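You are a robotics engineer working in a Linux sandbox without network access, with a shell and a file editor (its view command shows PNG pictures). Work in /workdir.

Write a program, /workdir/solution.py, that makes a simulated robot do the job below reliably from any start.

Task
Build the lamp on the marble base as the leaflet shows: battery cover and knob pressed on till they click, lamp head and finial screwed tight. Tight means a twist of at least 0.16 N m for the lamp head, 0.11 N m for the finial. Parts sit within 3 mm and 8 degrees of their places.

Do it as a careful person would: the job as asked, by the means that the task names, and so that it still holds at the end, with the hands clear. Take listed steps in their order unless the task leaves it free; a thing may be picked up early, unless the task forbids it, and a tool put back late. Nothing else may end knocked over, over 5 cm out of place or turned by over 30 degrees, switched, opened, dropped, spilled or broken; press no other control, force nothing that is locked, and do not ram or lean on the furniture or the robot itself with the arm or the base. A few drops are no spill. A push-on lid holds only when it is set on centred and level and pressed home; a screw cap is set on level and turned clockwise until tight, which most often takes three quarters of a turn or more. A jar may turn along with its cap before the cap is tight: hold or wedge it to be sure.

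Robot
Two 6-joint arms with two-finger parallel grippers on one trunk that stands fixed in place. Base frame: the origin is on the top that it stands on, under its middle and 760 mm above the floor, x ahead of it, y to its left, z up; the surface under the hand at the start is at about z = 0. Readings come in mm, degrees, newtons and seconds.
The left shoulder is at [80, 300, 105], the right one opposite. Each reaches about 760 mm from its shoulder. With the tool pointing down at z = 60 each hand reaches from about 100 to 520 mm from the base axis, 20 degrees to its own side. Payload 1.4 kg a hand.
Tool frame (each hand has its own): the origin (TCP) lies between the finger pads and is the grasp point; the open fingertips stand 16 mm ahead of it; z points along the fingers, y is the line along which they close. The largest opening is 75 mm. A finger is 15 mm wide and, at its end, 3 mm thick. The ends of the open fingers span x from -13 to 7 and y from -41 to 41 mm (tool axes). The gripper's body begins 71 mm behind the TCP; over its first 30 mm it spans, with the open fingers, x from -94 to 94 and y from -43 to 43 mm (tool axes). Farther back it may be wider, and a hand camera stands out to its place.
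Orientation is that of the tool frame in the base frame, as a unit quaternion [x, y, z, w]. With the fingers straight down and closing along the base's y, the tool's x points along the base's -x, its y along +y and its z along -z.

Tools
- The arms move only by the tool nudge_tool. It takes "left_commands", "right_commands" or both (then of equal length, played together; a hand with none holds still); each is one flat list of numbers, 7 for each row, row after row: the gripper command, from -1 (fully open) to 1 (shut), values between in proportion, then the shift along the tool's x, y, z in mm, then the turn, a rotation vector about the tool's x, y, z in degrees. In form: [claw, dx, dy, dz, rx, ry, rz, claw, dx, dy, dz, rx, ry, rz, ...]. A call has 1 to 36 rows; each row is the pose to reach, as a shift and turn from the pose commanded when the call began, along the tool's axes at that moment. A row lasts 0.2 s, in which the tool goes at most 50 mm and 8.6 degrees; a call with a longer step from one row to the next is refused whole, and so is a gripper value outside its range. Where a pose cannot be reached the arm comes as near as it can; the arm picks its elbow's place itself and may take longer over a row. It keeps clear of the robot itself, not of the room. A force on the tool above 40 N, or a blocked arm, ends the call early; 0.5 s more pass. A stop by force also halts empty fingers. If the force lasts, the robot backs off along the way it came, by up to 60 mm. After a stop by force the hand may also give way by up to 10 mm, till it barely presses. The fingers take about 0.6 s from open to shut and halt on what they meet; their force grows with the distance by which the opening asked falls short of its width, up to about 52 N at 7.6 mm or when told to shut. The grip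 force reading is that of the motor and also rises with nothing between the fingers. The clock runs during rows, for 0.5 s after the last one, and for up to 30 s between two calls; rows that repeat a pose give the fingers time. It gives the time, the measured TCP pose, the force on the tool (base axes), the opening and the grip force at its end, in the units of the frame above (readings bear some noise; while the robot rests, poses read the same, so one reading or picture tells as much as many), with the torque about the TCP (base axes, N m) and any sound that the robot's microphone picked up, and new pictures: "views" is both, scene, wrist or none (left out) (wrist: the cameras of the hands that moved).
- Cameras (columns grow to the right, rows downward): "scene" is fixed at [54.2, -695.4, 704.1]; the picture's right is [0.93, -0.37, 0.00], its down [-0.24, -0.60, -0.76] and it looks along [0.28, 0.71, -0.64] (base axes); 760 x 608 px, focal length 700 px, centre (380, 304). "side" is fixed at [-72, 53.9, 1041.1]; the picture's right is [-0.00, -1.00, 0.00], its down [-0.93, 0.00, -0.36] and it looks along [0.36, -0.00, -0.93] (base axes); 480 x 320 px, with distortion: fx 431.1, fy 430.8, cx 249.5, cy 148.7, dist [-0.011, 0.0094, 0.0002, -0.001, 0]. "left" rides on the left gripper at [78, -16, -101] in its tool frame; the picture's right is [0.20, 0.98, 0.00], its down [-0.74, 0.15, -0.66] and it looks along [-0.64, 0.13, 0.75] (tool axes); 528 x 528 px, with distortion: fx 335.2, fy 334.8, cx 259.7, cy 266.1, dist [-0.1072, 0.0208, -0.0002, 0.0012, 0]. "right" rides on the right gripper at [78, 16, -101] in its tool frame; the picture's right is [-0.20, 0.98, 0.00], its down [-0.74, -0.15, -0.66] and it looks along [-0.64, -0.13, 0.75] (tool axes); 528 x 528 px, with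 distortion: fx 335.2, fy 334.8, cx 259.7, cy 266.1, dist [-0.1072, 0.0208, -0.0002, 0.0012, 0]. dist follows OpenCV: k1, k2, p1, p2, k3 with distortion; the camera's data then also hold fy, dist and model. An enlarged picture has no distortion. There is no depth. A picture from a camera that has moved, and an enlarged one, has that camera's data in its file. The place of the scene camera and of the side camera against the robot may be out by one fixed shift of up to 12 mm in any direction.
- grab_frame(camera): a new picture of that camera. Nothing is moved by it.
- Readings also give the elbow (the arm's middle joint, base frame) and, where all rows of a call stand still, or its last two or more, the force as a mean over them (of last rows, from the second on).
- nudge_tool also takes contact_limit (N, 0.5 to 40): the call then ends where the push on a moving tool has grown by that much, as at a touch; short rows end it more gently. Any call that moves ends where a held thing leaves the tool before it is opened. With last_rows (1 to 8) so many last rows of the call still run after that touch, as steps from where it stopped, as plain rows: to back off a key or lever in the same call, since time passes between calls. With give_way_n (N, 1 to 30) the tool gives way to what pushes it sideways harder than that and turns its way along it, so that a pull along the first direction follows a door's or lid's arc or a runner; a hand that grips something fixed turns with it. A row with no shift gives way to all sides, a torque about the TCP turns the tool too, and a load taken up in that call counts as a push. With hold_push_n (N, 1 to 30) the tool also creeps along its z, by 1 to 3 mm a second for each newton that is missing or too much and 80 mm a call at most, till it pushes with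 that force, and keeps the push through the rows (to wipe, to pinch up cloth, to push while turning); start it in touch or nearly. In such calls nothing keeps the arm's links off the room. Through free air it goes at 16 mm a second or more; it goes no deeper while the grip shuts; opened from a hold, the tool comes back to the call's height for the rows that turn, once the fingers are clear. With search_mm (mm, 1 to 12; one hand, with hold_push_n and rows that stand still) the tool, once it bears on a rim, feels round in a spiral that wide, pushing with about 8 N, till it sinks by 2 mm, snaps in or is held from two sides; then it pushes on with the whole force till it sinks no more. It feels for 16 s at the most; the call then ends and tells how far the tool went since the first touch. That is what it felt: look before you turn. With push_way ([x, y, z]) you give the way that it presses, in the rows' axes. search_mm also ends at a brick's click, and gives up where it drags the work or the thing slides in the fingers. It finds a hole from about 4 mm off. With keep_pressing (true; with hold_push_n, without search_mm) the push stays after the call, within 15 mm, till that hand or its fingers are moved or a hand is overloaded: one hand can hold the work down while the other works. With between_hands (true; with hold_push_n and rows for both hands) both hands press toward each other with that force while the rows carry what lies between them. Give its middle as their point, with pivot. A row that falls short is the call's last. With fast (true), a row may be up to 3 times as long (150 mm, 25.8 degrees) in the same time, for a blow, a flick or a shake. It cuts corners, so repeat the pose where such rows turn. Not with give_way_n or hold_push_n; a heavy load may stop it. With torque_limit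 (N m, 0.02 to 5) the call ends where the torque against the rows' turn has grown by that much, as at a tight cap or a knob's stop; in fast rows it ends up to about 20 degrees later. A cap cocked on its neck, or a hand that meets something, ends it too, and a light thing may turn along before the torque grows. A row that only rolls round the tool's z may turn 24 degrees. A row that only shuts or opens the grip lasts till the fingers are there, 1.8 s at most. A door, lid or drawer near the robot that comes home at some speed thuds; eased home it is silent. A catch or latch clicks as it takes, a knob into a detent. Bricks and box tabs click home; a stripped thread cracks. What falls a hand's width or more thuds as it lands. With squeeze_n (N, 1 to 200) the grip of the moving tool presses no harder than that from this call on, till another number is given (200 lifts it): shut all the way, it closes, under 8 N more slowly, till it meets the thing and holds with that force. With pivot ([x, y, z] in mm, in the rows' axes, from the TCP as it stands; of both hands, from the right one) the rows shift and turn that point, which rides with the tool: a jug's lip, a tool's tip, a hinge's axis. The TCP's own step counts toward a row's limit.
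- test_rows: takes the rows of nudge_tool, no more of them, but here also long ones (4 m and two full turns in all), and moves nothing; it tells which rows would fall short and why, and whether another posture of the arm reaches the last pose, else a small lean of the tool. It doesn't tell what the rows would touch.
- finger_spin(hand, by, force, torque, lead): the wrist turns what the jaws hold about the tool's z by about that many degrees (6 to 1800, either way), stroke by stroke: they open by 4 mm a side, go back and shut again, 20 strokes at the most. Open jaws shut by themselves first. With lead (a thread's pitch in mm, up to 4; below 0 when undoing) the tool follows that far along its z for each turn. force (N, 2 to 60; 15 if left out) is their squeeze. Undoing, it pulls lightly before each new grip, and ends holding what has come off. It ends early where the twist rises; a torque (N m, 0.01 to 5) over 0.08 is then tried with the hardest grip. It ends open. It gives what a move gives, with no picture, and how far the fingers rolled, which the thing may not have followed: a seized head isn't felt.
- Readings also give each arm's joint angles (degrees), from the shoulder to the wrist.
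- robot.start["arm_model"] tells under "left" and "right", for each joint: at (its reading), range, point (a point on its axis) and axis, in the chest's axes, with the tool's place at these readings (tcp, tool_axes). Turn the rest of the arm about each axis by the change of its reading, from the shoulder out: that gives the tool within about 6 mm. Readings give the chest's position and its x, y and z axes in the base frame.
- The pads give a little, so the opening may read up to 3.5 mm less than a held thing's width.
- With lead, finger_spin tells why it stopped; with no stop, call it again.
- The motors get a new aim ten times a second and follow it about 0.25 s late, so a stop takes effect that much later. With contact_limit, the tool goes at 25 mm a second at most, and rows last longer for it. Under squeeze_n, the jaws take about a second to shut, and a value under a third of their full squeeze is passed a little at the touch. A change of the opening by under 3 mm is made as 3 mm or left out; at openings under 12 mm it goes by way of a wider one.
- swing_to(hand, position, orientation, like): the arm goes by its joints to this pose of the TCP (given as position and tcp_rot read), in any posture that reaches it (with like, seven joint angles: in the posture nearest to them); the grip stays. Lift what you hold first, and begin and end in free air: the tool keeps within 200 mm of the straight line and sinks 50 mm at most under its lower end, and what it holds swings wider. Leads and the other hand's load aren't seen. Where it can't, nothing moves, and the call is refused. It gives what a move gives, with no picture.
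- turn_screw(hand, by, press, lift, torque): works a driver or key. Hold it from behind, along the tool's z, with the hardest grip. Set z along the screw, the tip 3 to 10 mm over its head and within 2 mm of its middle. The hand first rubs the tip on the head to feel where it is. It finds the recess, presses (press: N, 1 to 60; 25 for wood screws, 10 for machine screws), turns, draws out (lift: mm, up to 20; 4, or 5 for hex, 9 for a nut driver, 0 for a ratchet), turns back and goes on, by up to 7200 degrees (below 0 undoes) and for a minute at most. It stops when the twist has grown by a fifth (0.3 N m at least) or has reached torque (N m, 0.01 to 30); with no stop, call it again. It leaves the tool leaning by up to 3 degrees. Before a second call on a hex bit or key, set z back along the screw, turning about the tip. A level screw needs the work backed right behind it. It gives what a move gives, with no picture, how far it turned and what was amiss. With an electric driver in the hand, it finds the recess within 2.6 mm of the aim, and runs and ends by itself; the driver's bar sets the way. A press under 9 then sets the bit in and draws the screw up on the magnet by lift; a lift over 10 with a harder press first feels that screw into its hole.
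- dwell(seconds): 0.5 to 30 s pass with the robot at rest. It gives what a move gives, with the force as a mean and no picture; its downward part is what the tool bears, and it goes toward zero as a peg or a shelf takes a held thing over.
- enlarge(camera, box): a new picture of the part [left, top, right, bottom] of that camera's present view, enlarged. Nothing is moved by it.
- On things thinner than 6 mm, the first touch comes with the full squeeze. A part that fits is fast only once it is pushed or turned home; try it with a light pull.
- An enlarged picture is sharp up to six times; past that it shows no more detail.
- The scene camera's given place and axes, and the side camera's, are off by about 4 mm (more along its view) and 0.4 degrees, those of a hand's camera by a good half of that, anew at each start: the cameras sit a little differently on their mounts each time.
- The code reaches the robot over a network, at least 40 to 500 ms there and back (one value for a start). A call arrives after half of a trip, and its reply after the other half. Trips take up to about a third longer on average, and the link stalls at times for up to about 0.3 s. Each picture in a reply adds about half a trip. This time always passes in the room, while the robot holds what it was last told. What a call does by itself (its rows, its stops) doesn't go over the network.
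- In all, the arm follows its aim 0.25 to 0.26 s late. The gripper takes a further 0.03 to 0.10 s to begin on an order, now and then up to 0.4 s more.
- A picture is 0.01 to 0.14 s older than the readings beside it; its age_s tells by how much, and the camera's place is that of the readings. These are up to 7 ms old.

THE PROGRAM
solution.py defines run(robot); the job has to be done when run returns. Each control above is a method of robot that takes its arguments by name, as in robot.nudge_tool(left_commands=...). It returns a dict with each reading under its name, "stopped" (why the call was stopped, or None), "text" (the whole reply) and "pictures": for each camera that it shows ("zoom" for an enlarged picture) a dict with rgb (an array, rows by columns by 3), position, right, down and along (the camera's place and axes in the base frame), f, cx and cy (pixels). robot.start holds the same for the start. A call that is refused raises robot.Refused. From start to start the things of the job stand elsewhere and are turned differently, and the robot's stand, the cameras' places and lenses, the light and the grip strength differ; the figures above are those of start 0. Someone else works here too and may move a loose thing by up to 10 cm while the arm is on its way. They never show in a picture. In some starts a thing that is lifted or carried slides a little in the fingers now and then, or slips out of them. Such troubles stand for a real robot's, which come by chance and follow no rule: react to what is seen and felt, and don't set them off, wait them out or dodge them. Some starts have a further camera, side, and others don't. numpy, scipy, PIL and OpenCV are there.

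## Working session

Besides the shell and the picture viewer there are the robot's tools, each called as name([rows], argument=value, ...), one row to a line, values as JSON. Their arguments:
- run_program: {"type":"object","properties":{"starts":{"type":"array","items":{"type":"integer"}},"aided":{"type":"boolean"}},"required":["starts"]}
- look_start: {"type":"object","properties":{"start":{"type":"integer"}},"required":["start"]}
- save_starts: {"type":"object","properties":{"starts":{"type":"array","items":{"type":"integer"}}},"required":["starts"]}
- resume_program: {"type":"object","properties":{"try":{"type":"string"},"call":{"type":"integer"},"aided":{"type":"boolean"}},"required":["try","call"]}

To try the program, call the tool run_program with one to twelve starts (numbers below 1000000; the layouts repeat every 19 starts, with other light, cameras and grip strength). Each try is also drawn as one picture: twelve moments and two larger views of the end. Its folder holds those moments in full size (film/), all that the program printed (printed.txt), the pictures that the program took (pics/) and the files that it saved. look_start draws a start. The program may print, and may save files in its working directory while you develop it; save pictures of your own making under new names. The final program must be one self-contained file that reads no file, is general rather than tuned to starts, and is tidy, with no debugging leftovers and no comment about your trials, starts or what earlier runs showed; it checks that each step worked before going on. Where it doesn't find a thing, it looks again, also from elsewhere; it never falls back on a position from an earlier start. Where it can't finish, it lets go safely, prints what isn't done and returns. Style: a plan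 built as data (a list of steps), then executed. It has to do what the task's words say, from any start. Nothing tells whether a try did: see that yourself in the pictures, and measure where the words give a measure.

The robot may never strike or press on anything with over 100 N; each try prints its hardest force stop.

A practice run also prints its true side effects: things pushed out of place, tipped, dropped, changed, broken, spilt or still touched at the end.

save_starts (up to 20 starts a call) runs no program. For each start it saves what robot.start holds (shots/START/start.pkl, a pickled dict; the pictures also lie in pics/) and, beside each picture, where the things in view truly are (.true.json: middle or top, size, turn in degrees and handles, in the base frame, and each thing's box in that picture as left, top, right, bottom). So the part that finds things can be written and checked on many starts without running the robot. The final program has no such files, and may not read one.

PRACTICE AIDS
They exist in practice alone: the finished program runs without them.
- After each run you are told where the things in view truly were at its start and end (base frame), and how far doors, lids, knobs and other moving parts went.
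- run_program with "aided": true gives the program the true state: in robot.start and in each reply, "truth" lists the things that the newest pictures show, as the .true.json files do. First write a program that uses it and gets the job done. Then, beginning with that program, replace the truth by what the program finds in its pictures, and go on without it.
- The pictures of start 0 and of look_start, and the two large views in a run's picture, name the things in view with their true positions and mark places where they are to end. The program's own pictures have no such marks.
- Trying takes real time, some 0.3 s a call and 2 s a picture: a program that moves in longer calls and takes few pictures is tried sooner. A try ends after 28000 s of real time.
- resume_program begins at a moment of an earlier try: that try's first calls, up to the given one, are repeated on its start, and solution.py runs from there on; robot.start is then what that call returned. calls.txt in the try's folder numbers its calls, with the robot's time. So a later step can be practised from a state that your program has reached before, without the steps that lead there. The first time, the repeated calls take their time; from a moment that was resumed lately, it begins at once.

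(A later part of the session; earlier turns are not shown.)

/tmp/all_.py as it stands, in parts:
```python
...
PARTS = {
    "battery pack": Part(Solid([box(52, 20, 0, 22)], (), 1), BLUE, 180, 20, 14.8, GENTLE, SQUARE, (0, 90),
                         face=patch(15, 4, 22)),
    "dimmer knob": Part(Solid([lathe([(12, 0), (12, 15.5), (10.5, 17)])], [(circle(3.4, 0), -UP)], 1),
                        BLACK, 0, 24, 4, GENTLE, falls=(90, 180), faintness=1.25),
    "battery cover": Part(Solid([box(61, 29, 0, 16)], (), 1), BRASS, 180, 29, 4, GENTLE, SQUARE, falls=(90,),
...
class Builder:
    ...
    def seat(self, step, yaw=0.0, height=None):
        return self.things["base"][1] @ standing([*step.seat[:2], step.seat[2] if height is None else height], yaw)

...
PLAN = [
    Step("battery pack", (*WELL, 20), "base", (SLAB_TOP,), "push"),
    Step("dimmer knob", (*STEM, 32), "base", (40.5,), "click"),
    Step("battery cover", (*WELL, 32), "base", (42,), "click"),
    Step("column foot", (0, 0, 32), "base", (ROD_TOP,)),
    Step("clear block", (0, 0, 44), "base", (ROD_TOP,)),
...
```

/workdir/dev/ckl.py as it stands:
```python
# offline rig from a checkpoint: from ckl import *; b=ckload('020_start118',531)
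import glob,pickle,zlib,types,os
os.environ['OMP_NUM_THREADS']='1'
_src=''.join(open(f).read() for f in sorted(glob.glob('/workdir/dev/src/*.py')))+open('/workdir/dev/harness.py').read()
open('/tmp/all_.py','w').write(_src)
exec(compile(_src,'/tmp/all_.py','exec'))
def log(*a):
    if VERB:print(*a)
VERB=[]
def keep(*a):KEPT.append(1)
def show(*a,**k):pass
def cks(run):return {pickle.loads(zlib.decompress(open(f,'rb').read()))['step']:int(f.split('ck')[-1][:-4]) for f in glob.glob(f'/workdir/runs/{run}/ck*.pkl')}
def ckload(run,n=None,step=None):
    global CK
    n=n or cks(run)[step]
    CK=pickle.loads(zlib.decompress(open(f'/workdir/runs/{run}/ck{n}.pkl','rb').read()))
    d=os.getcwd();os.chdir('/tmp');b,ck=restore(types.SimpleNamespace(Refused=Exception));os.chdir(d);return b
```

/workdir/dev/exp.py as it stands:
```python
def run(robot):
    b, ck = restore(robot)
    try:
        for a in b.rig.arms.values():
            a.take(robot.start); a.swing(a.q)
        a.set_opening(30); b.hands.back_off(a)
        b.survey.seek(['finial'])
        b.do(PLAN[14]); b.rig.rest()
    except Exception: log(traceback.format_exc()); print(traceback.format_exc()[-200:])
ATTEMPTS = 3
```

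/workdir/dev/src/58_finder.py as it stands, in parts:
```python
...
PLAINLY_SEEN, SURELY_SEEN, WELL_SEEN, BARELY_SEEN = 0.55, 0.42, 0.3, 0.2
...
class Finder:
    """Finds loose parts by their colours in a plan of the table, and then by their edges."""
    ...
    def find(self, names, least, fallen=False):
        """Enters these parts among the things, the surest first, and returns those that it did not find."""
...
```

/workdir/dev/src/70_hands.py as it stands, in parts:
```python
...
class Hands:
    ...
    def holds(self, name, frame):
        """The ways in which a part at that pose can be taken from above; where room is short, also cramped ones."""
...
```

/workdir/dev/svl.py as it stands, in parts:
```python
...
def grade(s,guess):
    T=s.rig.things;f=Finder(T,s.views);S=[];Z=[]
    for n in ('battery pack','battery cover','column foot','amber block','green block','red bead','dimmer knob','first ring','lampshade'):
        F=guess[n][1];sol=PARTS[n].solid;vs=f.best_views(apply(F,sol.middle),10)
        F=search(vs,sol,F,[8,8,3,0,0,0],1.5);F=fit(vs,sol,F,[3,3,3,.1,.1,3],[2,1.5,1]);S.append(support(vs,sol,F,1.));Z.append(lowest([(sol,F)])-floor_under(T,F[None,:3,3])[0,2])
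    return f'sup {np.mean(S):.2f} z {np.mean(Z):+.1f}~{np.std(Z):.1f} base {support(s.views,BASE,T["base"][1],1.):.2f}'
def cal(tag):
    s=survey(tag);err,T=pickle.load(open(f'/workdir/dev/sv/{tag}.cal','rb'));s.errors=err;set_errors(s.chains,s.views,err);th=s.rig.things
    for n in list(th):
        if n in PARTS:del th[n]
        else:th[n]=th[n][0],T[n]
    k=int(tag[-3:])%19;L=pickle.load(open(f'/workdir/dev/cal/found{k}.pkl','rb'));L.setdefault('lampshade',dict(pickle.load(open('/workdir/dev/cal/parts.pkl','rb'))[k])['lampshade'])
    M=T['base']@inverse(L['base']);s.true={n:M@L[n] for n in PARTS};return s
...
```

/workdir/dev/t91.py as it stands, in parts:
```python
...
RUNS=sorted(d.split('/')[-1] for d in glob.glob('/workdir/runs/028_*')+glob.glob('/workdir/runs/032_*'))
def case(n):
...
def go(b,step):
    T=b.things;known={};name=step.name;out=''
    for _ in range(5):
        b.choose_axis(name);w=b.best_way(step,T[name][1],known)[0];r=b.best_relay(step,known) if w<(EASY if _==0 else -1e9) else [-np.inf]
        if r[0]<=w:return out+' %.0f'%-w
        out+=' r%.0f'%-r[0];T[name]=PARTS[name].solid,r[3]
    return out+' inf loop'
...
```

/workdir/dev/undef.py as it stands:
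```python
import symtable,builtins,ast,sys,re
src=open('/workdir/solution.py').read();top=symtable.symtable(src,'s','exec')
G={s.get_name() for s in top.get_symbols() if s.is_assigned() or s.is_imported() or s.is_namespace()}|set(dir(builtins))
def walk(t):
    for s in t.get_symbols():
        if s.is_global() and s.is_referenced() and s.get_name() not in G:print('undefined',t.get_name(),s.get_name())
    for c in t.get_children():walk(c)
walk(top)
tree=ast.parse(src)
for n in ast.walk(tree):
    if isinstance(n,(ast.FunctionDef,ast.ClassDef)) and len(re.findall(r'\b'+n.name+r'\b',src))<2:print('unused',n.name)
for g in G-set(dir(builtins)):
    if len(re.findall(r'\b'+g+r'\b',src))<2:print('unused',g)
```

```bash
cd /workdir/dev; pkill -f t91; cat > t92.py <<'EOF'
from t91 import *
import cProfile,pstats,signal
b,step,lean=case(int(sys.argv[1]));F=b.things[step.name][1];print(step.name,lean,F[:3,3],len(b.hands.holds(step.name,F)))
def h(*a):raise KeyboardInterrupt
signal.signal(signal.SIGALRM,h);signal.alarm(60)
p=cProfile.Profile()
try:p.runcall(lambda:print(go(b,step)))
except KeyboardInterrupt:pass
pstats.Stats(p).sort_stats('cumtime').print_stats(16)
EOF
python3 t92.py 47 | cut -c1-130 | grep -v '^$'; cat src/20_chain.py | sed -n '1,200p' | grep -n -A32 "def solve"; grep -n -A22 "^def clearance" src/10_solids.py
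```

```text
dimmer knob 180 [279.99 266.75  22.  ] 14
         56579899 function calls (56539364 primitive calls) in 60.000 seconds
   Ordered by: cumulative time
   List reduced from 196 to 16 due to restriction <16>
   ncalls  tottime  percall  cumtime  percall filename:lineno(function)
        1    0.000    0.000   60.000   60.000 /workdir/dev/t92.py:7(<lambda>)
        1    0.000    0.000   60.000   60.000 /workdir/dev/t91.py:21(go)
    10833    0.092    0.000   58.138    0.005 /tmp/all_.py:1753(worth)
    14571    0.194    0.000   57.980    0.004 /tmp/all_.py:1144(comfort)
        1    0.025    0.025   54.384   54.384 /tmp/all_.py:1971(best_relay)
       88    0.002    0.000   38.597    0.439 /tmp/all_.py:1977(onward)
      187    0.069    0.000   37.390    0.200 /tmp/all_.py:1762(holds)
    14571    0.079    0.000   34.750    0.002 /tmp/all_.py:287(solve)
    14571    1.496    0.000   31.943    0.002 /tmp/all_.py:295(match)
       89    0.001    0.000   23.605    0.265 /tmp/all_.py:1953(best_way)
   253160    9.609    0.000   20.520    0.000 /tmp/all_.py:243(frames)
    23884    3.512    0.000   18.896    0.001 /tmp/all_.py:207(clearance)
    90454    0.457    0.000   11.680    0.000 /tmp/all_.py:256(jacobian)
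346221/305686    0.077    0.000   11.382    0.000 {built-in method builtins.max}
   112036    0.118    0.000    9.149    0.000 /tmp/all_.py:253(read_pose)
  1569141    1.425    0.000    9.022    0.000 /tmp/all_.py:43(turn)
69:    def solve(self, target, guess=None):
70-        """The readings at which the tool truly has the target pose, or None."""
71-        q = self.match(inverse(self.stand) @ target, self.guess(target) if guess is None else guess + self.offsets)
72-        if q is None:
73-            return None
74-        q = q - self.error(q - self.offsets)
75-        return q if self.room(q) > -1.8 else None
76-
77-    def match(self, target, guess):
78-        q = np.array(guess, float)
79-        weights = np.r_[1, 1, 1, np.full(3, np.radians(LEVER))]
80-        for _ in range(25):
81-            tool = self.read_pose(q)
82-            miss = weights * np.r_[(target - tool)[:3, 3], turn_of(target @ inverse(tool))]
83-            if np.linalg.norm(miss) < 0.02:
84-                return q
85-            slope = weights[:, None] * self.jacobian(q)
86-            step = np.linalg.solve(slope.T @ slope + 1e-3 * np.eye(6), slope.T @ miss)
87-            q += step * min(1, 35 / np.abs(step).max(), 0.6 * q[2] / max(-step[2], 1e-6))
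88-        return None
89-
90-    def room(self, q):
91-        """How far the joints are from their ends, less what leading them against friction takes.
92-
93-        It also runs out as the wrist comes in toward the first joint's axis, where the arm cannot follow the tool."""
94-        _, points, axes = self.frames(q)
95-        outreach = (points[4] - points[0]) @ [axes[1, 1], -axes[1, 0], 0]
96-        return min(np.minimum(q - self.limits[:, 0], self.limits[:, 1] - q).min() - 2.5, (outreach - 70) / 5)
97-
98-    def guess(self, target):
99-        """A plain posture that faces the target."""
100-        bearing = heading_of(apply(target, [-45, 0, -165]) - self.points[0])
101-        roll = wrap(heading_of(target[:3, 1]) - 90 - bearing)
93:def clearance(bodies, obstacles, enough=30.0):
94-    """The least gap, up to enough, between two lists of placed solids."""
95-    least = enough
96-    for (solid, frame), (other, place) in itertools.product(bodies, obstacles):
97-        if np.linalg.norm(apply(frame, solid.middle) - apply(place, other.middle)) < solid.bound + other.bound + least:
98-            relative = inverse(place) @ frame
99-            for first, second, change in ((solid, other, relative), (other, solid, inverse(relative))):
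100-                probes = apply(change, first.probes)
101-                probes = probes[np.linalg.norm(probes - second.middle, axis=1) < second.bound + max(least, 0)]
102-                if len(probes):
103-                    least = min(least, second.distance(probes).min())
104-    return least
```

```bash
cd /workdir/dev; python3 undef.py; cat t72.py | head -20; (timeout 280 python3 t72.py 026_163 026_155 > a.txt 2>&1 & timeout 280 python3 - > b.txt 2>&1 <<'EOF'
from t91 import *
for run in RUNS[12:]:
    b=ckload(run,step=0);out=run[-3:]
    for step in PLAN:
        out+=go(b,step);b.things[step.name]=PARTS[step.name].solid,b.seat(step)
    print(out,flush=True)
EOF
wait); cut -c1-300 a.txt b.txt; grep -l -E "found battery pack .* (8[5-9]|9[0-5]) 0" ../runs/0[23]*/log.txt | head
```

```text
undefined restore CK
unused restore
unused __len__
unused __getattr__
unused restore
unused base64
from svl import *
tags=ALL[int(sys.argv[1])::2] if len(sys.argv[1])<2 else sys.argv[1:]
for tag in tags:
    s=cal(tag);t=time.time();f=Finder(s.rig.things,s.views);miss=f.find(PARTS,SURELY_SEEN);out=[]
    for n,p in PARTS.items():
        if n in('second ring','third ring'):continue
        good=sorted([x for x,q,F in f.seen if q is p and right(s,p,F)])[::-1]+[0]*3;bad=[x for x,q,F in f.seen if q is p and not right(s,p,F)]+[0]
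        out.append('%02d/%02d'%(100*good[2 if p is RING else 0],100*max(bad)))
    print(tag,*out,'miss',miss,'wrong',[n for n in PARTS if n in s.rig.things and not right(s,PARTS[n],s.rig.things[n][1])],round(time.time()-t),flush=True)
026_163 57/00 77/27 69/19 80/22 58/30 60/08 65/00 63/35 65/00 69/22 76/26 69/00 62/46 miss [] wrong [] 138
026_155 67/00 48/31 70/19 80/23 76/23 67/08 68/00 69/37 66/00 79/27 76/13 68/00 67/51 miss [] wrong [] 83
171 14 12 16 10 11 10 11 10 10 10 9 13 11 10 17
172 14 13 16 12 12 10 11 10 13 11 11 14 12 11 15
174 18 16 16 11 10 9 11 10 11 10 23 13 11 10 14
177 14 12 16 9 11 9 10 10 10 10 13 r20 15 11 10 15
178 14 13 16 14 11 11 11 12 11 11 11 r20 15 10 10 14
179 18 14 19 10 13 10 10 11 9 16 9 r19 14 11 10 15
180 16 12 23 12 11 10 10 14 11 12 20 14 11 10 14
181 18 14 17 17 10 10 10 9 10 10 9 13 12 10 17
183 19 13 17 10 10 10 9 10 14 12 10 13 11 10 21
184 18 15 17 9 8 8 9 10 8 9 9 13 11 11 16
185 18 14 18 9 9 9 10 9 9 10 11 r19 14 12 11 18
../runs/020_start116/log.txt
../runs/026_start154/log.txt
../runs/028_start173/log.txt
../runs/033_start174/log.txt
../runs/033_start180/log.txt
```

```bash
cd /workdir/dev; python3 - <<'EOF'
from svl import *
VERB.append(1)
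s=cal('026_154');Finder(s.rig.things,s.views).find(['battery pack','battery cover'],SURELY_SEEN)
EOF
grep -m1 "found battery pack" ../runs/026_start154/log.txt; python3 build.py full; rm -rf src_034; cp -r src src_034
```

```text
    face [ 0.45 -0.89 -0.01] 0.0 71.7
    face [-0.    0.01 -1.  ] 0.12 1.0
    face [-0.45  0.89  0.01] 0.15 1.0
    face [ 0.   -0.01  1.  ] 0.01 59.2
  found battery pack [174.24 433.87   9.18] 27 90 0.71
  found battery cover [307.77 248.28   4.57] 92 1 0.7
  found battery pack [175.64 432.06   9.67] 27 89 0.74
2442 lines
```

run_program(starts=[188,189,190,191,192,193,194,195,196,197,198,199])

```text
start 188: the program ran to its end; ended at 2279 s after 919 calls; force stops 0; side effects: none; picture: runs/034_start188/film.png
truly, at the start (base frame, mm): column foot middle [433.0, -270.0, 11.0], turned -14.0 degrees; clear block middle [479.0, -347.0, 13.0], turned 50.0 degrees; spacer ring middle [448.0, -158.0, 10.0], turned -78.0 degrees; amber block middle [495.0, -122.0, 17.0], turned -86.0 degrees; spacer ring middle [383.0, -344.0, 5.0], turned -125.0 degrees; green block middle [376.0, -147.0, 15.0], turned 94.0 degrees; spacer ring middle [310.0, -141.0, 10.0], turned 168.0 degrees; red bead middle [313.0, -367.0, 9.0], turned 36.0 degrees; battery pack middle [317.0, 278.0, 16.0], turned -102.0 degrees; diffuser tube middle [236.0, 172.0, 26.0], turned 8.0 degrees; lampshade middle [441.0, 270.0, 49.0], turned -84.0 degrees; battery cover middle [320.0, 206.0, 13.0], turned 4.0 degrees; dimmer knob middle [267.0, 345.0, 14.0], turned 124.0 degrees; lamp head middle [509.0, -192.0, 19.0], turned 98.0 degrees; finial middle [241.0, 233.0, 17.0], turned -156.0 degrees; lamp parts tray middle [366.0, 263.0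, 6.0], turned -84.0 degrees
truly, at the end (base frame, mm): column foot middle [418.0, 33.0, 38.0], turned 22.0 degrees; clear block middle [417.0, 32.0, 57.0], turned 137.0 degrees; spacer ring middle [417.0, 32.0, 109.0], turned -59.0 degrees; amber block middle [418.0, 33.0, 92.0], turned -130.0 degrees; spacer ring middle [418.0, 32.0, 139.0], turned -29.0 degrees; green block middle [417.0, 32.0, 124.0], turned 98.0 degrees; spacer ring middle [417.0, 32.0, 75.0], turned 171.0 degrees; red bead middle [418.0, 33.0, 153.0], turned 85.0 degrees; diffuser tube middle [417.0, 33.0, 199.0], turned -50.0 degrees; lampshade middle [417.0, 34.0, 194.0], turned -170.0 degrees; battery cover middle [422.0, -19.0, 40.0], turned 95.0 degrees; dimmer knob middle [412.0, 85.0, 41.0], turned 85.0 degrees; lamp head middle [417.0, 33.0, 203.0], turned 163.0 degrees; finial middle [417.0, 33.0, 249.0], turned -35.0 degrees; lamp parts tray middle [366.0, 263.0, 6.0], turned -84.0 degrees; lamp parts tray middle [390.0, -202.0, 6.0], turned -86.0 degrees
truly, parts that move: kettle lid turns from 0 (shut) to 82 (open) degrees: -0 at the start, -0 to -0 on the way, -0 at the end
battery pack: the battery pack is not where it was
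third ring: the third ring is not where it was
The lamp is built.

start 189: the program ran to its end; ended at 2056 s after 899 calls; force stops 0; side effects: none; picture: runs/034_start189/film.png
truly, at the start (base frame, mm): clear block middle [297.0, -300.0, 18.0], turned 88.0 degrees; spacer ring middle [456.0, -230.0, 10.0], turned -63.0 degrees; amber block middle [450.0, -156.0, 17.0], turned -127.0 degrees; spacer ring middle [250.0, -367.0, 5.0], turned 124.0 degrees; green block middle [271.0, -163.0, 15.0], turned -48.0 degrees; spacer ring middle [376.0, -225.0, 10.0], turned 174.0 degrees; red bead middle [340.0, -380.0, 9.0], turned -74.0 degrees; battery pack middle [296.0, 207.0, 16.0], turned 127.0 degrees; diffuser tube middle [218.0, 186.0, 26.0], turned -96.0 degrees; lampshade middle [419.0, 235.0, 49.0], turned -96.0 degrees; battery cover middle [248.0, 316.0, 13.0], turned 157.0 degrees; dimmer knob middle [239.0, 241.0, 14.0], turned 120.0 degrees; lamp head middle [437.0, -290.0, 19.0], turned -104.0 degrees; finial middle [247.0, 399.0, 12.0], turned -56.0 degrees; lamp parts tray middle [345.0, 243.0, 6.0], turned -96.0 degrees; lamp parts tray middle [325.0, -226.0, 6.0], turned -97.0 degrees
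truly, at the end (base frame, mm): column foot middle [380.0, 3.0, 38.0], turned -175.0 degrees; clear block middle [381.0, 4.0, 57.0], turned 83.0 degrees; spacer ring middle [381.0, 3.0, 139.0], turned 64.0 degrees; amber block middle [381.0, 3.0, 92.0], turned -98.0 degrees; spacer ring middle [381.0, 3.0, 75.0], turned -110.0 degrees; green block middle [381.0, 3.0, 124.0], turned -53.0 degrees; spacer ring middle [381.0, 4.0, 109.0], turned -165.0 degrees; red bead middle [381.0, 3.0, 153.0], turned -38.0 degrees; battery pack middle [375.0, -48.0, 32.0], turned 83.0 degrees; diffuser tube middle [381.0, 4.0, 199.0], turned -168.0 degrees; lampshade middle [381.0, 4.0, 194.0], turned -102.0 degrees; battery cover middle [375.0, -48.0, 40.0], turned 83.0 degrees; dimmer knob middle [387.0, 55.0, 41.0], turned 126.0 degrees; lamp head middle [381.0, 4.0, 203.0], turned -176.0 degrees; finial middle [381.0, 4.0, 249.0], turned 6.0 degrees; lamp parts tray middle [325.0, -226.0, 6.0], turned -97.0 degrees
truly, parts that move: kettle lid turns from 0 (shut) to 82 (open) degrees: -0 at the start, -0 to -0 on the way, -0 at the end
lampshade: the lampshade is not where it was
The lamp is built.

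start 190: the program ran to its end; ended at 1992 s after 857 calls; force stops 0; side effects: none; picture: runs/034_start190/film.png
truly, at the start (base frame, mm): column foot middle [285.0, -199.0, 11.0], turned -108.0 degrees; clear block middle [306.0, -280.0, 18.0], turned -95.0 degrees; spacer ring middle [321.0, -136.0, 10.0], turned -129.0 degrees; amber block middle [505.0, -103.0, 17.0], turned -84.0 degrees; spacer ring middle [378.0, -343.0, 5.0], turned 149.0 degrees; green block middle [433.0, -123.0, 15.0], turned 26.0 degrees; spacer ring middle [510.0, -325.0, 5.0], turned 60.0 degrees; red bead middle [477.0, -250.0, 14.0], turned 95.0 degrees; battery pack middle [291.0, 356.0, 16.0], turned -123.0 degrees; diffuser tube middle [230.0, 194.0, 26.0], turned -84.0 degrees; lampshade middle [417.0, 283.0, 49.0], turned -84.0 degrees; battery cover middle [283.0, 280.0, 13.0], turned 151.0 degrees; dimmer knob middle [202.0, 418.0, 9.0], turned -60.0 degrees; lamp head middle [424.0, -219.0, 19.0], turned -23.0 degrees; finial middle [209.0, 262.0, 17.0], turned -108.0 degrees; lamp parts tray middle [342.0, 276.0, 6.0], turned -84.0 degrees
truly, at the end (base frame, mm): column foot middle [409.0, 50.0, 38.0], turned -28.0 degrees; clear block middle [408.0, 50.0, 57.0], turned 8.0 degrees; spacer ring middle [409.0, 50.0, 75.0], turned -108.0 degrees; amber block middle [408.0, 50.0, 92.0], turned -130.0 degrees; spacer ring middle [409.0, 50.0, 139.0], turned -178.0 degrees; green block middle [409.0, 50.0, 124.0], turned 47.0 degrees; spacer ring middle [409.0, 50.0, 109.0], turned 95.0 degrees; red bead middle [409.0, 50.0, 153.0], turned 144.0 degrees; battery pack middle [414.0, -2.0, 31.0], turned -84.0 degrees; diffuser tube middle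 [409.0, 50.0, 199.0], turned -154.0 degrees; lampshade middle [408.0, 50.0, 194.0], turned -92.0 degrees; battery cover middle [414.0, -2.0, 40.0], turned 95.0 degrees; dimmer knob middle [404.0, 102.0, 41.0], turned 4.0 degrees; lamp head middle [409.0, 50.0, 203.0], turned -171.0 degrees; finial middle [409.0, 50.0, 249.0], turned 139.0 degrees; lamp parts tray middle [342.0, 276.0, 6.0], turned -84.0 degrees
lampshade: the lampshade is not where it was
The lamp is built.

start 191: the program ran to its end; ended at 2160 s after 873 calls; force stops 0; side effects: none; picture: runs/034_start191/film.png
truly, at the start (base frame, mm): column foot middle [184.0, -163.0, 11.0], turned -93.0 degrees; clear block middle [234.0, -246.0, 18.0], turned -127.0 degrees; spacer ring middle [230.0, -317.0, 5.0], turned -37.0 degrees; amber block middle [408.0, -102.0, 17.0], turned -93.0 degrees; spacer ring middle [347.0, -162.0, 10.0], turned -38.0 degrees; green block middle [247.0, -82.0, 15.0], turned 20.0 degrees; spacer ring middle [359.0, -326.0, 5.0], turned -122.0 degrees; red bead middle [428.0, -260.0, 14.0], turned -72.0 degrees; battery pack middle [297.0, 384.0, 16.0], turned -9.0 degrees; diffuser tube middle [196.0, 237.0, 26.0], turned -93.0 degrees; lampshade middle [394.0, 296.0, 49.0], turned -93.0 degrees; battery cover middle [265.0, 251.0, 13.0], turned -5.0 degrees; dimmer knob middle [229.0, 453.0, 9.0], turned 99.0 degrees; lamp head middle [411.0, -162.0, 19.0], turned 25.0 degrees; finial middle [225.0, 335.0, 17.0], turned 98.0 degrees; lamp parts tray middle [319.0, 300.0, 6.0], turned -93.0 degrees
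truly, at the end (base frame, mm): column foot middle [336.0, 64.0, 38.0], turned -53.0 degrees; clear block middle [337.0, 64.0, 57.0], turned -3.0 degrees; spacer ring middle [337.0, 64.0, 139.0], turned 91.0 degrees; amber block middle [337.0, 64.0, 92.0], turned -93.0 degrees; spacer ring middle [337.0, 63.0, 75.0], turned -13.0 degrees; green block middle [337.0, 64.0, 124.0], turned -5.0 degrees; spacer ring middle [337.0, 64.0, 109.0], turned -68.0 degrees; red bead middle [337.0, 64.0, 153.0], turned -3.0 degrees; battery pack middle [334.0, 12.0, 31.0], turned -92.0 degrees; diffuser tube middle [337.0, 65.0, 199.0], turned -45.0 degrees; lampshade middle [337.0, 64.0, 194.0], turned -104.0 degrees; battery cover middle [334.0, 12.0, 40.0], turned 87.0 degrees; dimmer knob middle [340.0, 116.0, 41.0], turned -174.0 degrees; lamp head middle [337.0, 64.0, 203.0], turned -163.0 degrees; finial middle [337.0, 64.0, 249.0], turned -49.0 degrees; lamp parts tray middle [294.0, -169.0, 6.0], turned -93.0 degrees
truly, parts that move: kettle lid turns from 0 (shut) to 82 (open) degrees: -0 at the start, -0 to -0 on the way, -0 at the end
The lamp is built.

start 192: the program ran to its end; ended at 2530 s after 992 calls; force stops 0; side effects: none; picture: runs/034_start192/film.png
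truly, at the start (base frame, mm): column foot middle [233.0, -160.0, 11.0], turned -169.0 degrees; clear block middle [316.0, -256.0, 18.0], turned -35.0 degrees; spacer ring middle [497.0, -228.0, 10.0], turned 134.0 degrees; amber block middle [464.0, -100.0, 17.0], turned -89.0 degrees; spacer ring middle [385.0, -308.0, 5.0], turned -91.0 degrees; green block middle [239.0, -227.0, 15.0], turned 174.0 degrees; spacer ring middle [216.0, -311.0, 5.0], turned 58.0 degrees; red bead middle [293.0, -105.0, 14.0], turned -119.0 degrees; battery pack middle [159.0, 442.0, 10.0], turned 117.0 degrees; diffuser tube middle [229.0, 225.0, 26.0], turned -86.0 degrees; lampshade middle [419.0, 309.0, 49.0], turned -86.0 degrees; battery cover middle [296.0, 248.0, 13.0], turned 2.0 degrees; dimmer knob middle [229.0, 279.0, 14.0], turned -170.0 degrees; lamp head middle [443.0, -181.0, 19.0], turned 8.0 degrees; finial middle [246.0, 331.0, 17.0], turned 112.0 degrees; lamp parts tray middle [344.0, 303.0, 6.0], turned -86.0 degrees
truly, at the end (base frame, mm): column foot middle [390.0, 71.0, 38.0], turned -98.0 degrees; clear block middle [391.0, 71.0, 57.0], turned 94.0 degrees; spacer ring middle [391.0, 70.0, 75.0], turned -178.0 degrees; amber block middle [391.0, 70.0, 92.0], turned -43.0 degrees; spacer ring middle [391.0, 70.0, 109.0], turned 33.0 degrees; green block middle [391.0, 71.0, 124.0], turned -178.0 degrees; spacer ring middle [391.0, 71.0, 139.0], turned -165.0 degrees; red bead middle [391.0, 71.0, 153.0], turned -117.0 degrees; battery pack middle [394.0, 19.0, 31.0], turned 94.0 degrees; diffuser tube middle [391.0, 71.0, 199.0], turned -177.0 degrees; lampshade middle [391.0, 71.0, 194.0], turned -92.0 degrees; battery cover middle [394.0, 19.0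, 40.0], turned 93.0 degrees; lamp head middle [391.0, 71.0, 203.0], turned -164.0 degrees; finial middle [391.0, 71.0, 249.0], turned -26.0 degrees; lamp parts tray middle [344.0, 303.0, 6.0], turned -86.0 degrees; lamp parts tray middle [356.0, -175.0, 6.0], turned -89.0 degrees
lampshade: the lampshade is not where it was
lampshade: the lampshade is not in sight
The lamp is built.

start 193: the program ran to its end; ended at 2336 s after 896 calls; force stops 0; side effects: none; picture: runs/034_start193/film.png
truly, at the start (base frame, mm): column foot middle [212.0, -191.0, 11.0], turned -95.0 degrees; clear block middle [304.0, -139.0, 18.0], turned -42.0 degrees; spacer ring middle [302.0, -218.0, 10.0], turned 145.0 degrees; amber block middle [447.0, -140.0, 17.0], turned -50.0 degrees; spacer ring middle [453.0, -372.0, 5.0], turned 120.0 degrees; green block middle [233.0, -351.0, 10.0], turned 84.0 degrees; spacer ring middle [372.0, -131.0, 10.0], turned 28.0 degrees; red bead middle [177.0, -274.0, 14.0], turned -118.0 degrees; battery pack middle [254.0, 422.0, 11.0], turned 74.0 degrees; diffuser tube middle [270.0, 257.0, 26.0], turned 60.0 degrees; lampshade middle [457.0, 207.0, 49.0], turned -97.0 degrees; battery cover middle [326.0, 208.0, 13.0], turned -9.0 degrees; dimmer knob middle [247.0, 333.0, 14.0], turned -46.0 degrees; lamp head middle [369.0, -245.0, 19.0], turned -35.0 degrees; finial middle [336.0, 411.0, 12.0], turned -148.0 degrees; lamp parts tray middle [384.0, 253.0, 6.0], turned -97.0 degrees
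truly, at the end (base frame, mm): column foot middle [386.0, 16.0, 38.0], turned -131.0 degrees; clear block middle [386.0, 17.0, 57.0], turned -8.0 degrees; spacer ring middle [386.0, 17.0, 109.0], turned -161.0 degrees; amber block middle [387.0, 17.0, 92.0], turned -7.0 degrees; spacer ring middle [386.0, 16.0, 139.0], turned 27.0 degrees; green block middle [386.0, 17.0, 124.0], turned -142.0 degrees; spacer ring middle [387.0, 16.0, 75.0], turned 37.0 degrees; red bead middle [387.0, 16.0, 153.0], turned -79.0 degrees; battery pack middle [380.0, -35.0, 31.0], turned 82.0 degrees; diffuser tube middle [387.0, 17.0, 199.0], turned -23.0 degrees; lampshade middle [386.0, 17.0, 194.0], turned -98.0 degrees; battery cover middle [380.0, -35.0, 40.0], turned 83.0 degrees; dimmer knob middle [392.0, 68.0, 41.0], turned -8.0 degrees; lamp head middle [386.0, 16.0, 203.0], turned -178.0 degrees; finial middle [386.0, 16.0, 249.0], turned -6.0 degrees; lamp parts tray middle [321.0, -200.0, 6.0], turned -95.0 degrees
battery cover: the battery cover is not where it was
third ring: the right arm stopped in row 8 (right hand): the held thing left the tool
The lamp is built.

start 194: the program ran to its end; ended at 2272 s after 912 calls; force stops 0; side effects: none; picture: runs/034_start194/film.png
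truly, at the start (base frame, mm): column foot middle [297.0, -290.0, 11.0], turned -7.0 degrees; clear block middle [325.0, -376.0, 18.0], turned 107.0 degrees; spacer ring middle [246.0, -238.0, 10.0], turned -20.0 degrees; amber block middle [441.0, -216.0, 17.0], turned -102.0 degrees; spacer ring middle [371.0, -446.0, 5.0], turned 153.0 degrees; green block middle [308.0, -227.0, 15.0], turned 49.0 degrees; spacer ring middle [191.0, -437.0, 5.0], turned 29.0 degrees; red bead middle [454.0, -445.0, 9.0], turned 103.0 degrees; battery pack middle [275.0, 215.0, 16.0], turned 6.0 degrees; diffuser tube middle [194.0, 129.0, 26.0], turned 176.0 degrees; lampshade middle [404.0, 166.0, 49.0], turned -87.0 degrees; battery cover middle [284.0, 125.0, 13.0], turned -43.0 degrees; dimmer knob middle [224.0, 327.0, 9.0], turned 139.0 degrees; lamp head middle [415.0, -290.0, 19.0], turned 159.0 degrees; finial middle [207.0, 178.0, 17.0], turned -10.0 degrees; lamp parts tray middle [360.0, -293.0, 6.0], turned -90.0 degrees
truly, at the end (base frame, mm): column foot middle [390.0, -58.0, 38.0], turned 10.0 degrees; clear block middle [389.0, -58.0, 57.0], turned -180.0 degrees; spacer ring middle [390.0, -58.0, 75.0], turned -34.0 degrees; amber block middle [389.0, -58.0, 92.0], turned -136.0 degrees; green block middle [389.0, -58.0, 124.0], turned 44.0 degrees; spacer ring middle [389.0, -58.0, 109.0], turned 163.0 degrees; red bead middle [390.0, -58.0, 153.0], turned 131.0 degrees; battery pack middle [390.0, -110.0, 31.0], turned 89.0 degrees; diffuser tube middle [391.0, -59.0, 199.0], turned 131.0 degrees; lampshade middle [391.0, -58.0, 194.0], turned -106.0 degrees; battery cover middle [390.0, -110.0, 40.0], turned -91.0 degrees; dimmer knob middle [390.0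, -6.0, 41.0], turned 49.0 degrees; lamp head middle [390.0, -58.0, 203.0], turned 177.0 degrees; finial middle [390.0, -58.0, 249.0], turned 162.0 degrees; kettle lid middle [506.0, 422.0, 215.0], turned to -0.0 degrees (shut 0.0, open 82.0); water jug middle [262.0, 497.0, 105.0], turned 110.0 degrees
truly, parts that move: kettle lid turns from 0 (shut) to 82 (open) degrees: -0 at the start, -0 to -0 on the way, -0 at the end
The lamp is built.

start 195: the program ran to its end; ended at 2315 s after 891 calls; force stops 0; side effects: none; picture: runs/034_start195/film.png
truly, at the start (base frame, mm): column foot middle [256.0, -265.0, 11.0], turned 39.0 degrees; clear block middle [341.0, -421.0, 13.0], turned 157.0 degrees; spacer ring middle [314.0, -233.0, 10.0], turned -147.0 degrees; amber block middle [486.0, -188.0, 17.0], turned -86.0 degrees; spacer ring middle [367.0, -203.0, 10.0], turned -56.0 degrees; green block middle [425.0, -217.0, 15.0], turned -102.0 degrees; spacer ring middle [242.0, -206.0, 10.0], turned 24.0 degrees; red bead middle [471.0, -359.0, 15.0], turned 171.0 degrees; battery pack middle [253.0, 245.0, 16.0], turned -145.0 degrees; diffuser tube middle [223.0, 112.0, 26.0], turned -86.0 degrees; lampshade middle [412.0, 195.0, 49.0], turned -86.0 degrees; battery cover middle [289.0, 135.0, 13.0], turned 2.0 degrees; dimmer knob middle [292.0, 340.0, 9.0], turned -18.0 degrees; lamp head middle [476.0, -293.0, 19.0], turned -150.0 degrees; finial middle [187.0, 250.0, 17.0], turned -86.0 degrees; lamp parts tray middle [381.0, -268.0, 6.0], turned -86.0 degrees
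truly, at the end (base frame, mm): column foot middle [394.0, -32.0, 38.0], turned 115.0 degrees; clear block middle [394.0, -32.0, 57.0], turned -86.0 degrees; spacer ring middle [394.0, -32.0, 139.0], turned -128.0 degrees; amber block middle [394.0, -33.0, 92.0], turned -83.0 degrees; spacer ring middle [395.0, -33.0, 75.0], turned -37.0 degrees; green block middle [394.0, -33.0, 124.0], turned -87.0 degrees; spacer ring middle [394.0, -32.0, 109.0], turned 89.0 degrees; red bead middle [395.0, -32.0, 153.0], turned -66.0 degrees; battery pack middle [398.0, -84.0, 31.0], turned 95.0 degrees; diffuser tube middle [394.0, -32.0, 199.0], turned -126.0 degrees; lampshade middle [395.0, -32.0, 194.0], turned -105.0 degrees; battery cover middle [398.0, -84.0, 40.0], turned -86.0 degrees; dimmer knob middle [390.0, 20.0, 41.0], turned -57.0 degrees; lamp head middle [394.0, -32.0, 203.0], turned 146.0 degrees; finial middle [394.0, -32.0, 249.0], turned 84.0 degrees; kettle lid middle [469.0, 456.0, 215.0], turned to -0.0 degrees (shut 0.0, open 82.0)
truly, parts that move: kettle lid turns from 0 (shut) to 82 (open) degrees: -0 at the start, -0 to -0 on the way, -0 at the end
battery pack: the battery pack is not where it was
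The lamp is built.

start 196: the program ran to its end; ended at 2348 s after 986 calls; force stops 0; side effects: none; picture: runs/034_start196/film.png
truly, at the start (base frame, mm): column foot middle [322.0, -214.0, 11.0], turned -92.0 degrees; clear block middle [357.0, -300.0, 18.0], turned 50.0 degrees; spacer ring middle [271.0, -244.0, 10.0], turned -106.0 degrees; amber block middle [504.0, -128.0, 17.0], turned -20.0 degrees; spacer ring middle [391.0, -162.0, 10.0], turned 77.0 degrees; green block middle [490.0, -280.0, 15.0], turned 104.0 degrees; spacer ring middle [348.0, -370.0, 5.0], turned -55.0 degrees; red bead middle [505.0, -337.0, 9.0], turned 119.0 degrees; battery pack middle [289.0, 302.0, 16.0], turned 9.0 degrees; diffuser tube middle [235.0, 171.0, 26.0], turned -84.0 degrees; lampshade middle [420.0, 278.0, 49.0], turned -87.0 degrees; battery cover middle [295.0, 218.0, 13.0], turned -177.0 degrees; dimmer knob middle [244.0, 331.0, 14.0], turned -83.0 degrees; lamp head middle [480.0, -211.0, 19.0], turned 17.0 degrees; finial middle [239.0, 390.0, 12.0], turned -28.0 degrees; lamp parts tray middle [346.0, 253.0, 6.0], turned -84.0 degrees
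truly, at the end (base frame, mm): column foot middle [402.0, 24.0, 38.0], turned -52.0 degrees; clear block middle [402.0, 23.0, 57.0], turned 140.0 degrees; spacer ring middle [402.0, 24.0, 75.0], turned -115.0 degrees; amber block middle [402.0, 23.0, 92.0], turned 9.0 degrees; spacer ring middle [403.0, 24.0, 109.0], turned 99.0 degrees; green block middle [402.0, 24.0, 124.0], turned 140.0 degrees; spacer ring middle [403.0, 24.0, 139.0], turned -5.0 degrees; red bead middle [403.0, 24.0, 153.0], turned -101.0 degrees; battery pack middle [408.0, -28.0, 31.0], turned -85.0 degrees; diffuser tube middle [403.0, 23.0, 199.0], turned -10.0 degrees; lampshade middle [403.0, 23.0, 194.0], turned -87.0 degrees; battery cover middle [408.0, -28.0, 40.0], turned -84.0 degrees; dimmer knob middle [397.0, 75.0, 41.0], turned 28.0 degrees; lamp head middle [402.0, 23.0, 203.0], turned -151.0 degrees; finial middle [402.0, 23.0, 249.0], turned 38.0 degrees; lamp parts tray middle [346.0, 253.0, 6.0], turned -84.0 degrees
truly, parts that move: kettle lid turns from 0 (shut) to 82 (open) degrees: -0 at the start, -0 to -0 on the way, -0 at the end
lamp head: the right arm stopped in row 7 (right hand): the held thing left the tool
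diffuser tube: the left arm did not arrive
diffuser tube: the left arm did not arrive
The lamp is built.

start 197: the program ran to its end; ended at 2435 s after 1001 calls; force stops 0; side effects: none; picture: runs/034_start197/film.png
truly, at the start (base frame, mm): column foot middle [323.0, -332.0, 6.0], turned -11.0 degrees; clear block middle [390.0, -194.0, 18.0], turned -16.0 degrees; spacer ring middle [196.0, -329.0, 5.0], turned -172.0 degrees; amber block middle [459.0, -120.0, 17.0], turned -94.0 degrees; spacer ring middle [232.0, -102.0, 10.0], turned 157.0 degrees; spacer ring middle [224.0, -229.0, 10.0], turned 9.0 degrees; red bead middle [408.0, -334.0, 9.0], turned -104.0 degrees; battery pack middle [311.0, 335.0, 16.0], turned -3.0 degrees; diffuser tube middle [316.0, 435.0, 21.0], turned 48.0 degrees; lampshade middle [432.0, 268.0, 49.0], turned -95.0 degrees; battery cover middle [234.0, 206.0, 13.0], turned 177.0 degrees; dimmer knob middle [220.0, 443.0, 9.0], turned -127.0 degrees; lamp head middle [303.0, -216.0, 19.0], turned -164.0 degrees; finial middle [313.0, 267.0, 17.0], turned 134.0 degrees; lamp parts tray middle [357.0, 275.0, 6.0], turned -96.0 degrees; lamp parts tray middle [345.0, -186.0, 6.0], turned -94.0 degrees
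truly, at the end (base frame, mm): column foot middle [390.0, 46.0, 38.0], turned 93.0 degrees; clear block middle [390.0, 47.0, 57.0], turned -7.0 degrees; spacer ring middle [390.0, 47.0, 139.0], turned -57.0 degrees; amber block middle [390.0, 46.0, 92.0], turned -95.0 degrees; spacer ring middle [390.0, 46.0, 75.0], turned -22.0 degrees; red bead middle [390.0, 47.0, 153.0], turned 27.0 degrees; battery pack middle [386.0, -5.0, 31.0], turned 86.0 degrees; diffuser tube middle [391.0, 47.0, 199.0], turned -30.0 degrees; lampshade middle [390.0, 46.0, 194.0], turned -113.0 degrees; battery cover middle [386.0, -5.0, 40.0], turned -95.0 degrees; dimmer knob middle [394.0, 99.0, 41.0], turned -22.0 degrees; lamp head middle [390.0, 47.0, 203.0], turned 76.0 degrees; finial middle [390.0, 47.0, 249.0], turned -39.0 degrees; lamp parts tray middle [357.0, 275.0, 6.0], turned -96.0 degrees; lamp parts tray middle [345.0, -186.0, 6.0], turned -94.0 degrees; marble lamp base middle [390.0, 47.0, 85.0], turned -94.0 degrees
truly, parts that move: kettle lid turns from 0 (shut) to 82 (open) degrees: -0 at the start, -0 to -0 on the way, -0 at the end
second ring: the second ring is not where it was
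finial: the left arm did not arrive
finial: the left arm did not arrive
The lamp is built.

start 198: the program ran to its end; ended at 2376 s after 917 calls; force stops 0; side effects: none; picture: runs/034_start198/film.png
truly, at the start (base frame, mm): column foot middle [244.0, -418.0, 6.0], turned 23.0 degrees; clear block middle [465.0, -443.0, 13.0], turned -171.0 degrees; spacer ring middle [401.0, -425.0, 5.0], turned 37.0 degrees; amber block middle [481.0, -223.0, 17.0], turned -95.0 degrees; spacer ring middle [293.0, -321.0, 10.0], turned -72.0 degrees; green block middle [364.0, -234.0, 15.0], turned 122.0 degrees; spacer ring middle [226.0, -222.0, 10.0], turned -101.0 degrees; red bead middle [468.0, -368.0, 14.0], turned -95.0 degrees; battery pack middle [370.0, 339.0, 11.0], turned 135.0 degrees; diffuser tube middle [274.0, 110.0, 26.0], turned -93.0 degrees; lampshade middle [473.0, 170.0, 49.0], turned -93.0 degrees; battery cover middle [338.0, 161.0, 13.0], turned 81.0 degrees; dimmer knob middle [270.0, 278.0, 14.0], turned -61.0 degrees; lamp head middle [446.0, -315.0, 19.0], turned -128.0 degrees; finial middle [277.0, 163.0, 17.0], turned 18.0 degrees; lamp parts tray middle [365.0, -285.0, 6.0], turned -95.0 degrees
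truly, at the end (base frame, mm): column foot middle [415.0, -54.0, 38.0], turned 169.0 degrees; clear block middle [415.0, -54.0, 57.0], turned -92.0 degrees; spacer ring middle [415.0, -54.0, 139.0], turned 153.0 degrees; amber block middle [415.0, -54.0, 92.0], turned -96.0 degrees; spacer ring middle [415.0, -54.0, 75.0], turned -58.0 degrees; green block middle [415.0, -54.0, 124.0], turned 128.0 degrees; spacer ring middle [415.0, -54.0, 109.0], turned -31.0 degrees; red bead middle [416.0, -54.0, 153.0], turned -40.0 degrees; diffuser tube middle [414.0, -54.0, 199.0], turned -98.0 degrees; lampshade middle [415.0, -54.0, 194.0], turned -99.0 degrees; battery cover middle [410.0, -106.0, 40.0], turned 84.0 degrees; dimmer knob middle [420.0, -2.0, 41.0], turned -109.0 degrees; lamp head middle [415.0, -54.0, 203.0], turned 154.0 degrees; finial middle [415.0, -54.0, 249.0], turned -167.0 degrees; lamp parts tray middle [398.0, 174.0, 6.0], turned -93.0 degrees; water jug middle [336.0, 510.0, 105.0], turned 105.0 degrees
The lamp is built.

start 199: the program ran to its end; ended at 2036 s after 840 calls; force stops 0; side effects: none; picture: runs/034_start199/film.png
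truly, at the start (base frame, mm): column foot middle [252.0, -282.0, 6.0], turned 85.0 degrees; clear block middle [419.0, -190.0, 18.0], turned -103.0 degrees; spacer ring middle [337.0, -38.0, 10.0], turned 6.0 degrees; amber block middle [362.0, -108.0, 17.0], turned -162.0 degrees; spacer ring middle [228.0, -46.0, 10.0], turned -44.0 degrees; green block middle [298.0, -134.0, 15.0], turned 159.0 degrees; spacer ring middle [431.0, -45.0, 10.0], turned 85.0 degrees; red bead middle [529.0, -193.0, 14.0], turned -2.0 degrees; battery pack middle [202.0, 489.0, 11.0], turned 151.0 degrees; diffuser tube middle [255.0, 369.0, 26.0], turned -117.0 degrees; lampshade middle [396.0, 360.0, 49.0], turned -83.0 degrees; battery cover middle [226.0, 253.0, 13.0], turned 116.0 degrees; dimmer knob middle [194.0, 411.0, 14.0], turned -83.0 degrees; lamp head middle [444.0, -96.0, 19.0], turned 125.0 degrees; finial middle [150.0, 480.0, 12.0], turned 89.0 degrees; lamp parts tray middle [322.0, 351.0, 6.0], turned -83.0 degrees
truly, at the end (base frame, mm): column foot middle [381.0, 122.0, 38.0], turned -162.0 degrees; clear block middle [380.0, 122.0, 57.0], turned -39.0 degrees; spacer ring middle [381.0, 122.0, 75.0], turned 32.0 degrees; amber block middle [380.0, 122.0, 92.0], turned -129.0 degrees; spacer ring middle [381.0, 122.0, 139.0], turned -83.0 degrees; green block middle [380.0, 122.0, 124.0], turned -174.0 degrees; spacer ring middle [381.0, 122.0, 109.0], turned 63.0 degrees; red bead middle [381.0, 123.0, 153.0], turned 35.0 degrees; battery pack middle [387.0, 70.0, 31.0], turned 96.0 degrees; diffuser tube middle [380.0, 122.0, 199.0], turned 157.0 degrees; lampshade middle [380.0, 122.0, 194.0], turned -93.0 degrees; battery cover middle [387.0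, 70.0, 40.0], turned 97.0 degrees; dimmer knob middle [374.0, 174.0, 41.0], turned -15.0 degrees; lamp head middle [380.0, 122.0, 203.0], turned -171.0 degrees; finial middle [380.0, 122.0, 249.0], turned -95.0 degrees; lamp parts tray middle [322.0, 351.0, 6.0], turned -83.0 degrees
The lamp is built.
```

```bash
cd /workdir/runs
for r in 034_*; do echo -n "${r: -3} snaps $(grep -c "heard.*snap" $r/log.txt) checks $(grep -c CHECK\  $r/log.txt) | "; grep -E "STROKE|CHECK (lamp head|finial)" $r/log.txt | grep -B2 CHECK | grep STROKE | awk '{printf "%s@%s ", $6,$4}'; echo; done
for s in 196 197; do echo == $s; grep -B9 "TROUBLE the left arm did not" 034_start$s/log.txt | sed -E 's/ +/ /g' | cut -c1-175; done
```

```text
188 snaps 2 checks 15 | 0.2@20 0.32@20 0.2@37 0.18@37 
189 snaps 2 checks 15 | 0.32@20 inf@20 0.13@37 0.2@41 
190 snaps 2 checks 15 | 0.31@20 0.25@20 0.18@29 0.16@29 
191 snaps 2 checks 15 | 0.3@20 0.31@20 0.13@41 0.2@46 
192 snaps 2 checks 15 | 0.2@22 0.43@25 0.12@41 0.16@46 
193 snaps 2 checks 15 | inf@20 inf@20 0.12@26 0.15@29 
194 snaps 2 checks 15 | 0.28@20 0.21@20 0.15@41 0.19@46 
195 snaps 2 checks 15 | 0.31@20 0.24@20 0.1@41 0.23@46 
196 snaps 2 checks 15 | inf@28 0.41@28 0.28@37 0.16@37 
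197 snaps 2 checks 15 | 0.24@20 0.29@20 0.15@33 0.16@33 
198 snaps 2 checks 15 | 0.13@20 0.28@22 0.12@33 0.17@37 
199 snaps 2 checks 15 | inf@20 0.35@20 0.13@29 0.18@33 
== 196
 tap [0. 0.55 1.3 0.74 0.3 0. ] gone [ 0.2 -0.45 0.74 -0.63 0.2 0.1 ]
 settle miss [ -2.93 3.73 -14.97 1.33 2.23 -0.04]
 send left 4 1579.9 [397.14 29.34 256.53] lag [-0.02 1.63 2.24 2.5 0.09 0.1 ] F [-1.5, 1.2, 7.6] 35.9 
 tap [0. 0.61 1.24 0.73 0.28 0. ] gone [ 0.02 0.01 0.22 -0.18 0.19 -0.1 ]
 settle miss [ -3.33 3.49 -13.93 1.2 2.28 -0.16]
 send left 9 1582.3 [394.28 29.82 251.91] lag [-0.4 2.27 2.61 1.07 -0.62 0.02] F [-3.2, 2.7, 9.0] 35.9 
 HALT left 1582.3 [394.28 29.82 251.91] F [-3.2, 2.7, 9.0] 35.9 did not arrive
 swing 1583.2 [ 0.1 -0.05 -0.26 0.11 0.2 -0. ]
 swing 1584.0 [-0.05 -0.03 0. 0.02 0.02 -0. ]
TROUBLE the left arm did not arrive [' self.halt("did not arrive")', ' File "solution.py", line 746, in halt']
 fingers left 1585.8 35.9 16.8 [394.3 29.89 253.7 ] 
 send left 9 1588.2 [392.02 31.21 282.18] lag [ 0.08 0.86 -1.19 0.71 -0.05 -0.02] F [-2.2, 1.9, -2.6] 35.9 
 follow short [ 0. -0.24 -0.02 -1.02 -0. -0. ] ways [ 0. 1. -1. 1. 0. 0.] weight 0.58
 send left 32 1595.9 [219.55 183.14 61.28] lag [ 0.47 -0.62 0.68 0.21 0.98 0.88] F [0.0, -2.4, 0.7] 35.9 
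 follow short [ 0.24 -0.1 -0.66 -1.02 0.05 0.13] ways [ 1. -1. 1. 1. 1. 1.] weight 0.67
 send left 6 1597.7 [228.31 186.12 50.22] lag [ 0.08 2.5 2.23 -4.15 -4.18 0.63] F [-5.0, -0.3, 14.7] 36.1 
 HALT left 1597.7 [228.31 186.12 50.22] F [-5.0, -0.3, 14.7] 36.1 did not arrive
 swing 1598.6 [ 0.1 0. -0.17 0.42 0.39 0.2 ]
 swing 1599.4 [-0.08 -0. 0. 0. -0.01 0. ]
TROUBLE the left arm did not arrive [' self.halt("did not arrive")', ' File "solution.py", line 746, in halt']
== 197
 fingers left 2201.1 22.0 33.9 [381.68 64.73 258.07] 
 send left 10 2204.9 [384.4 68.57 257.7 ] lag [-0.29 1.48 -1.38 1.24 -1.43 -1.33] F [-3.7, 1.4, -0.9] 22.0 
 follow short [-0.27 0.28 0.26 -0.11 0.76 0.61] ways [-1. 1. -1. 1. -1. -1.] weight 0.0
 STROKE 24 30.0 37 felt 0.15 turned [ 0.57 0.37 -29.08] drift [-0.47 3.09 -0.44] F [-3.7, 1.4, -0.9] 33.2 22.0 
 fingers left 2206.2 35.8 0.1 [384.62 67.87 255.38] 
 send left 9 2208.7 [399.39 104.03 294.05] lag [-0.4 0.79 -0.89 5.63 -0.99 -0.4 ] F [-3.9, -0.4, -3.8] 35.8 
 HALT left 2208.7 [399.39 104.03 294.05] F [-3.9, -0.4, -3.8] 35.8 did not arrive
 swing 2209.6 [ 0.1 0.08 -0.2 -0.29 0.2 0.1 ]
 swing 2210.5 [ 0.01 0. -0. -0. -0.01 0. ]
TROUBLE the left arm did not arrive [' self.halt("did not arrive")', ' File "solution.py", line 746, in halt']
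--
 fingers left 2326.6 21.8 43.7 [382.65 64.67 256.91] 
 send left 11 2330.2 [385.46 68.18 256.75] lag [-0.37 1.17 -0.81 0.63 -1.35 -1.47] F [-4.2, 0.5, 0.2] 21.8 
 follow short [-0.27 0.05 -0.11 -0.45 0.55 0.72] ways [-1. 1. -1. 1. -1. -1.] weight 0.0
 STROKE 7 30.0 46 felt 0.16 turned [ 0.46 0.72 -29.16] drift [-1.04 2.61 -0.24] F [-4.2, 0.5, 0.2] 43.5 21.8 
 fingers left 2331.5 36.7 0.1 [386.19 68.09 255.49] 
 send left 8 2333.8 [404.34 118.47 268.81] lag [-0.49 0.82 -0.77 5.29 -1.06 -0.34] F [-4.4, -1.4, -4.2] 36.7 
 HALT left 2333.8 [404.34 118.47 268.81] F [-4.4, -1.4, -4.2] 36.7 did not arrive
 swing 2334.8 [ 0.04 0.09 -0.27 -0.36 0.12 0.01]
 swing 2335.6 [0. 0. 0. 0. 0. 0.]
TROUBLE the left arm did not arrive [' self.halt("did not arrive")', ' File "solution.py", line 746, in halt']
```

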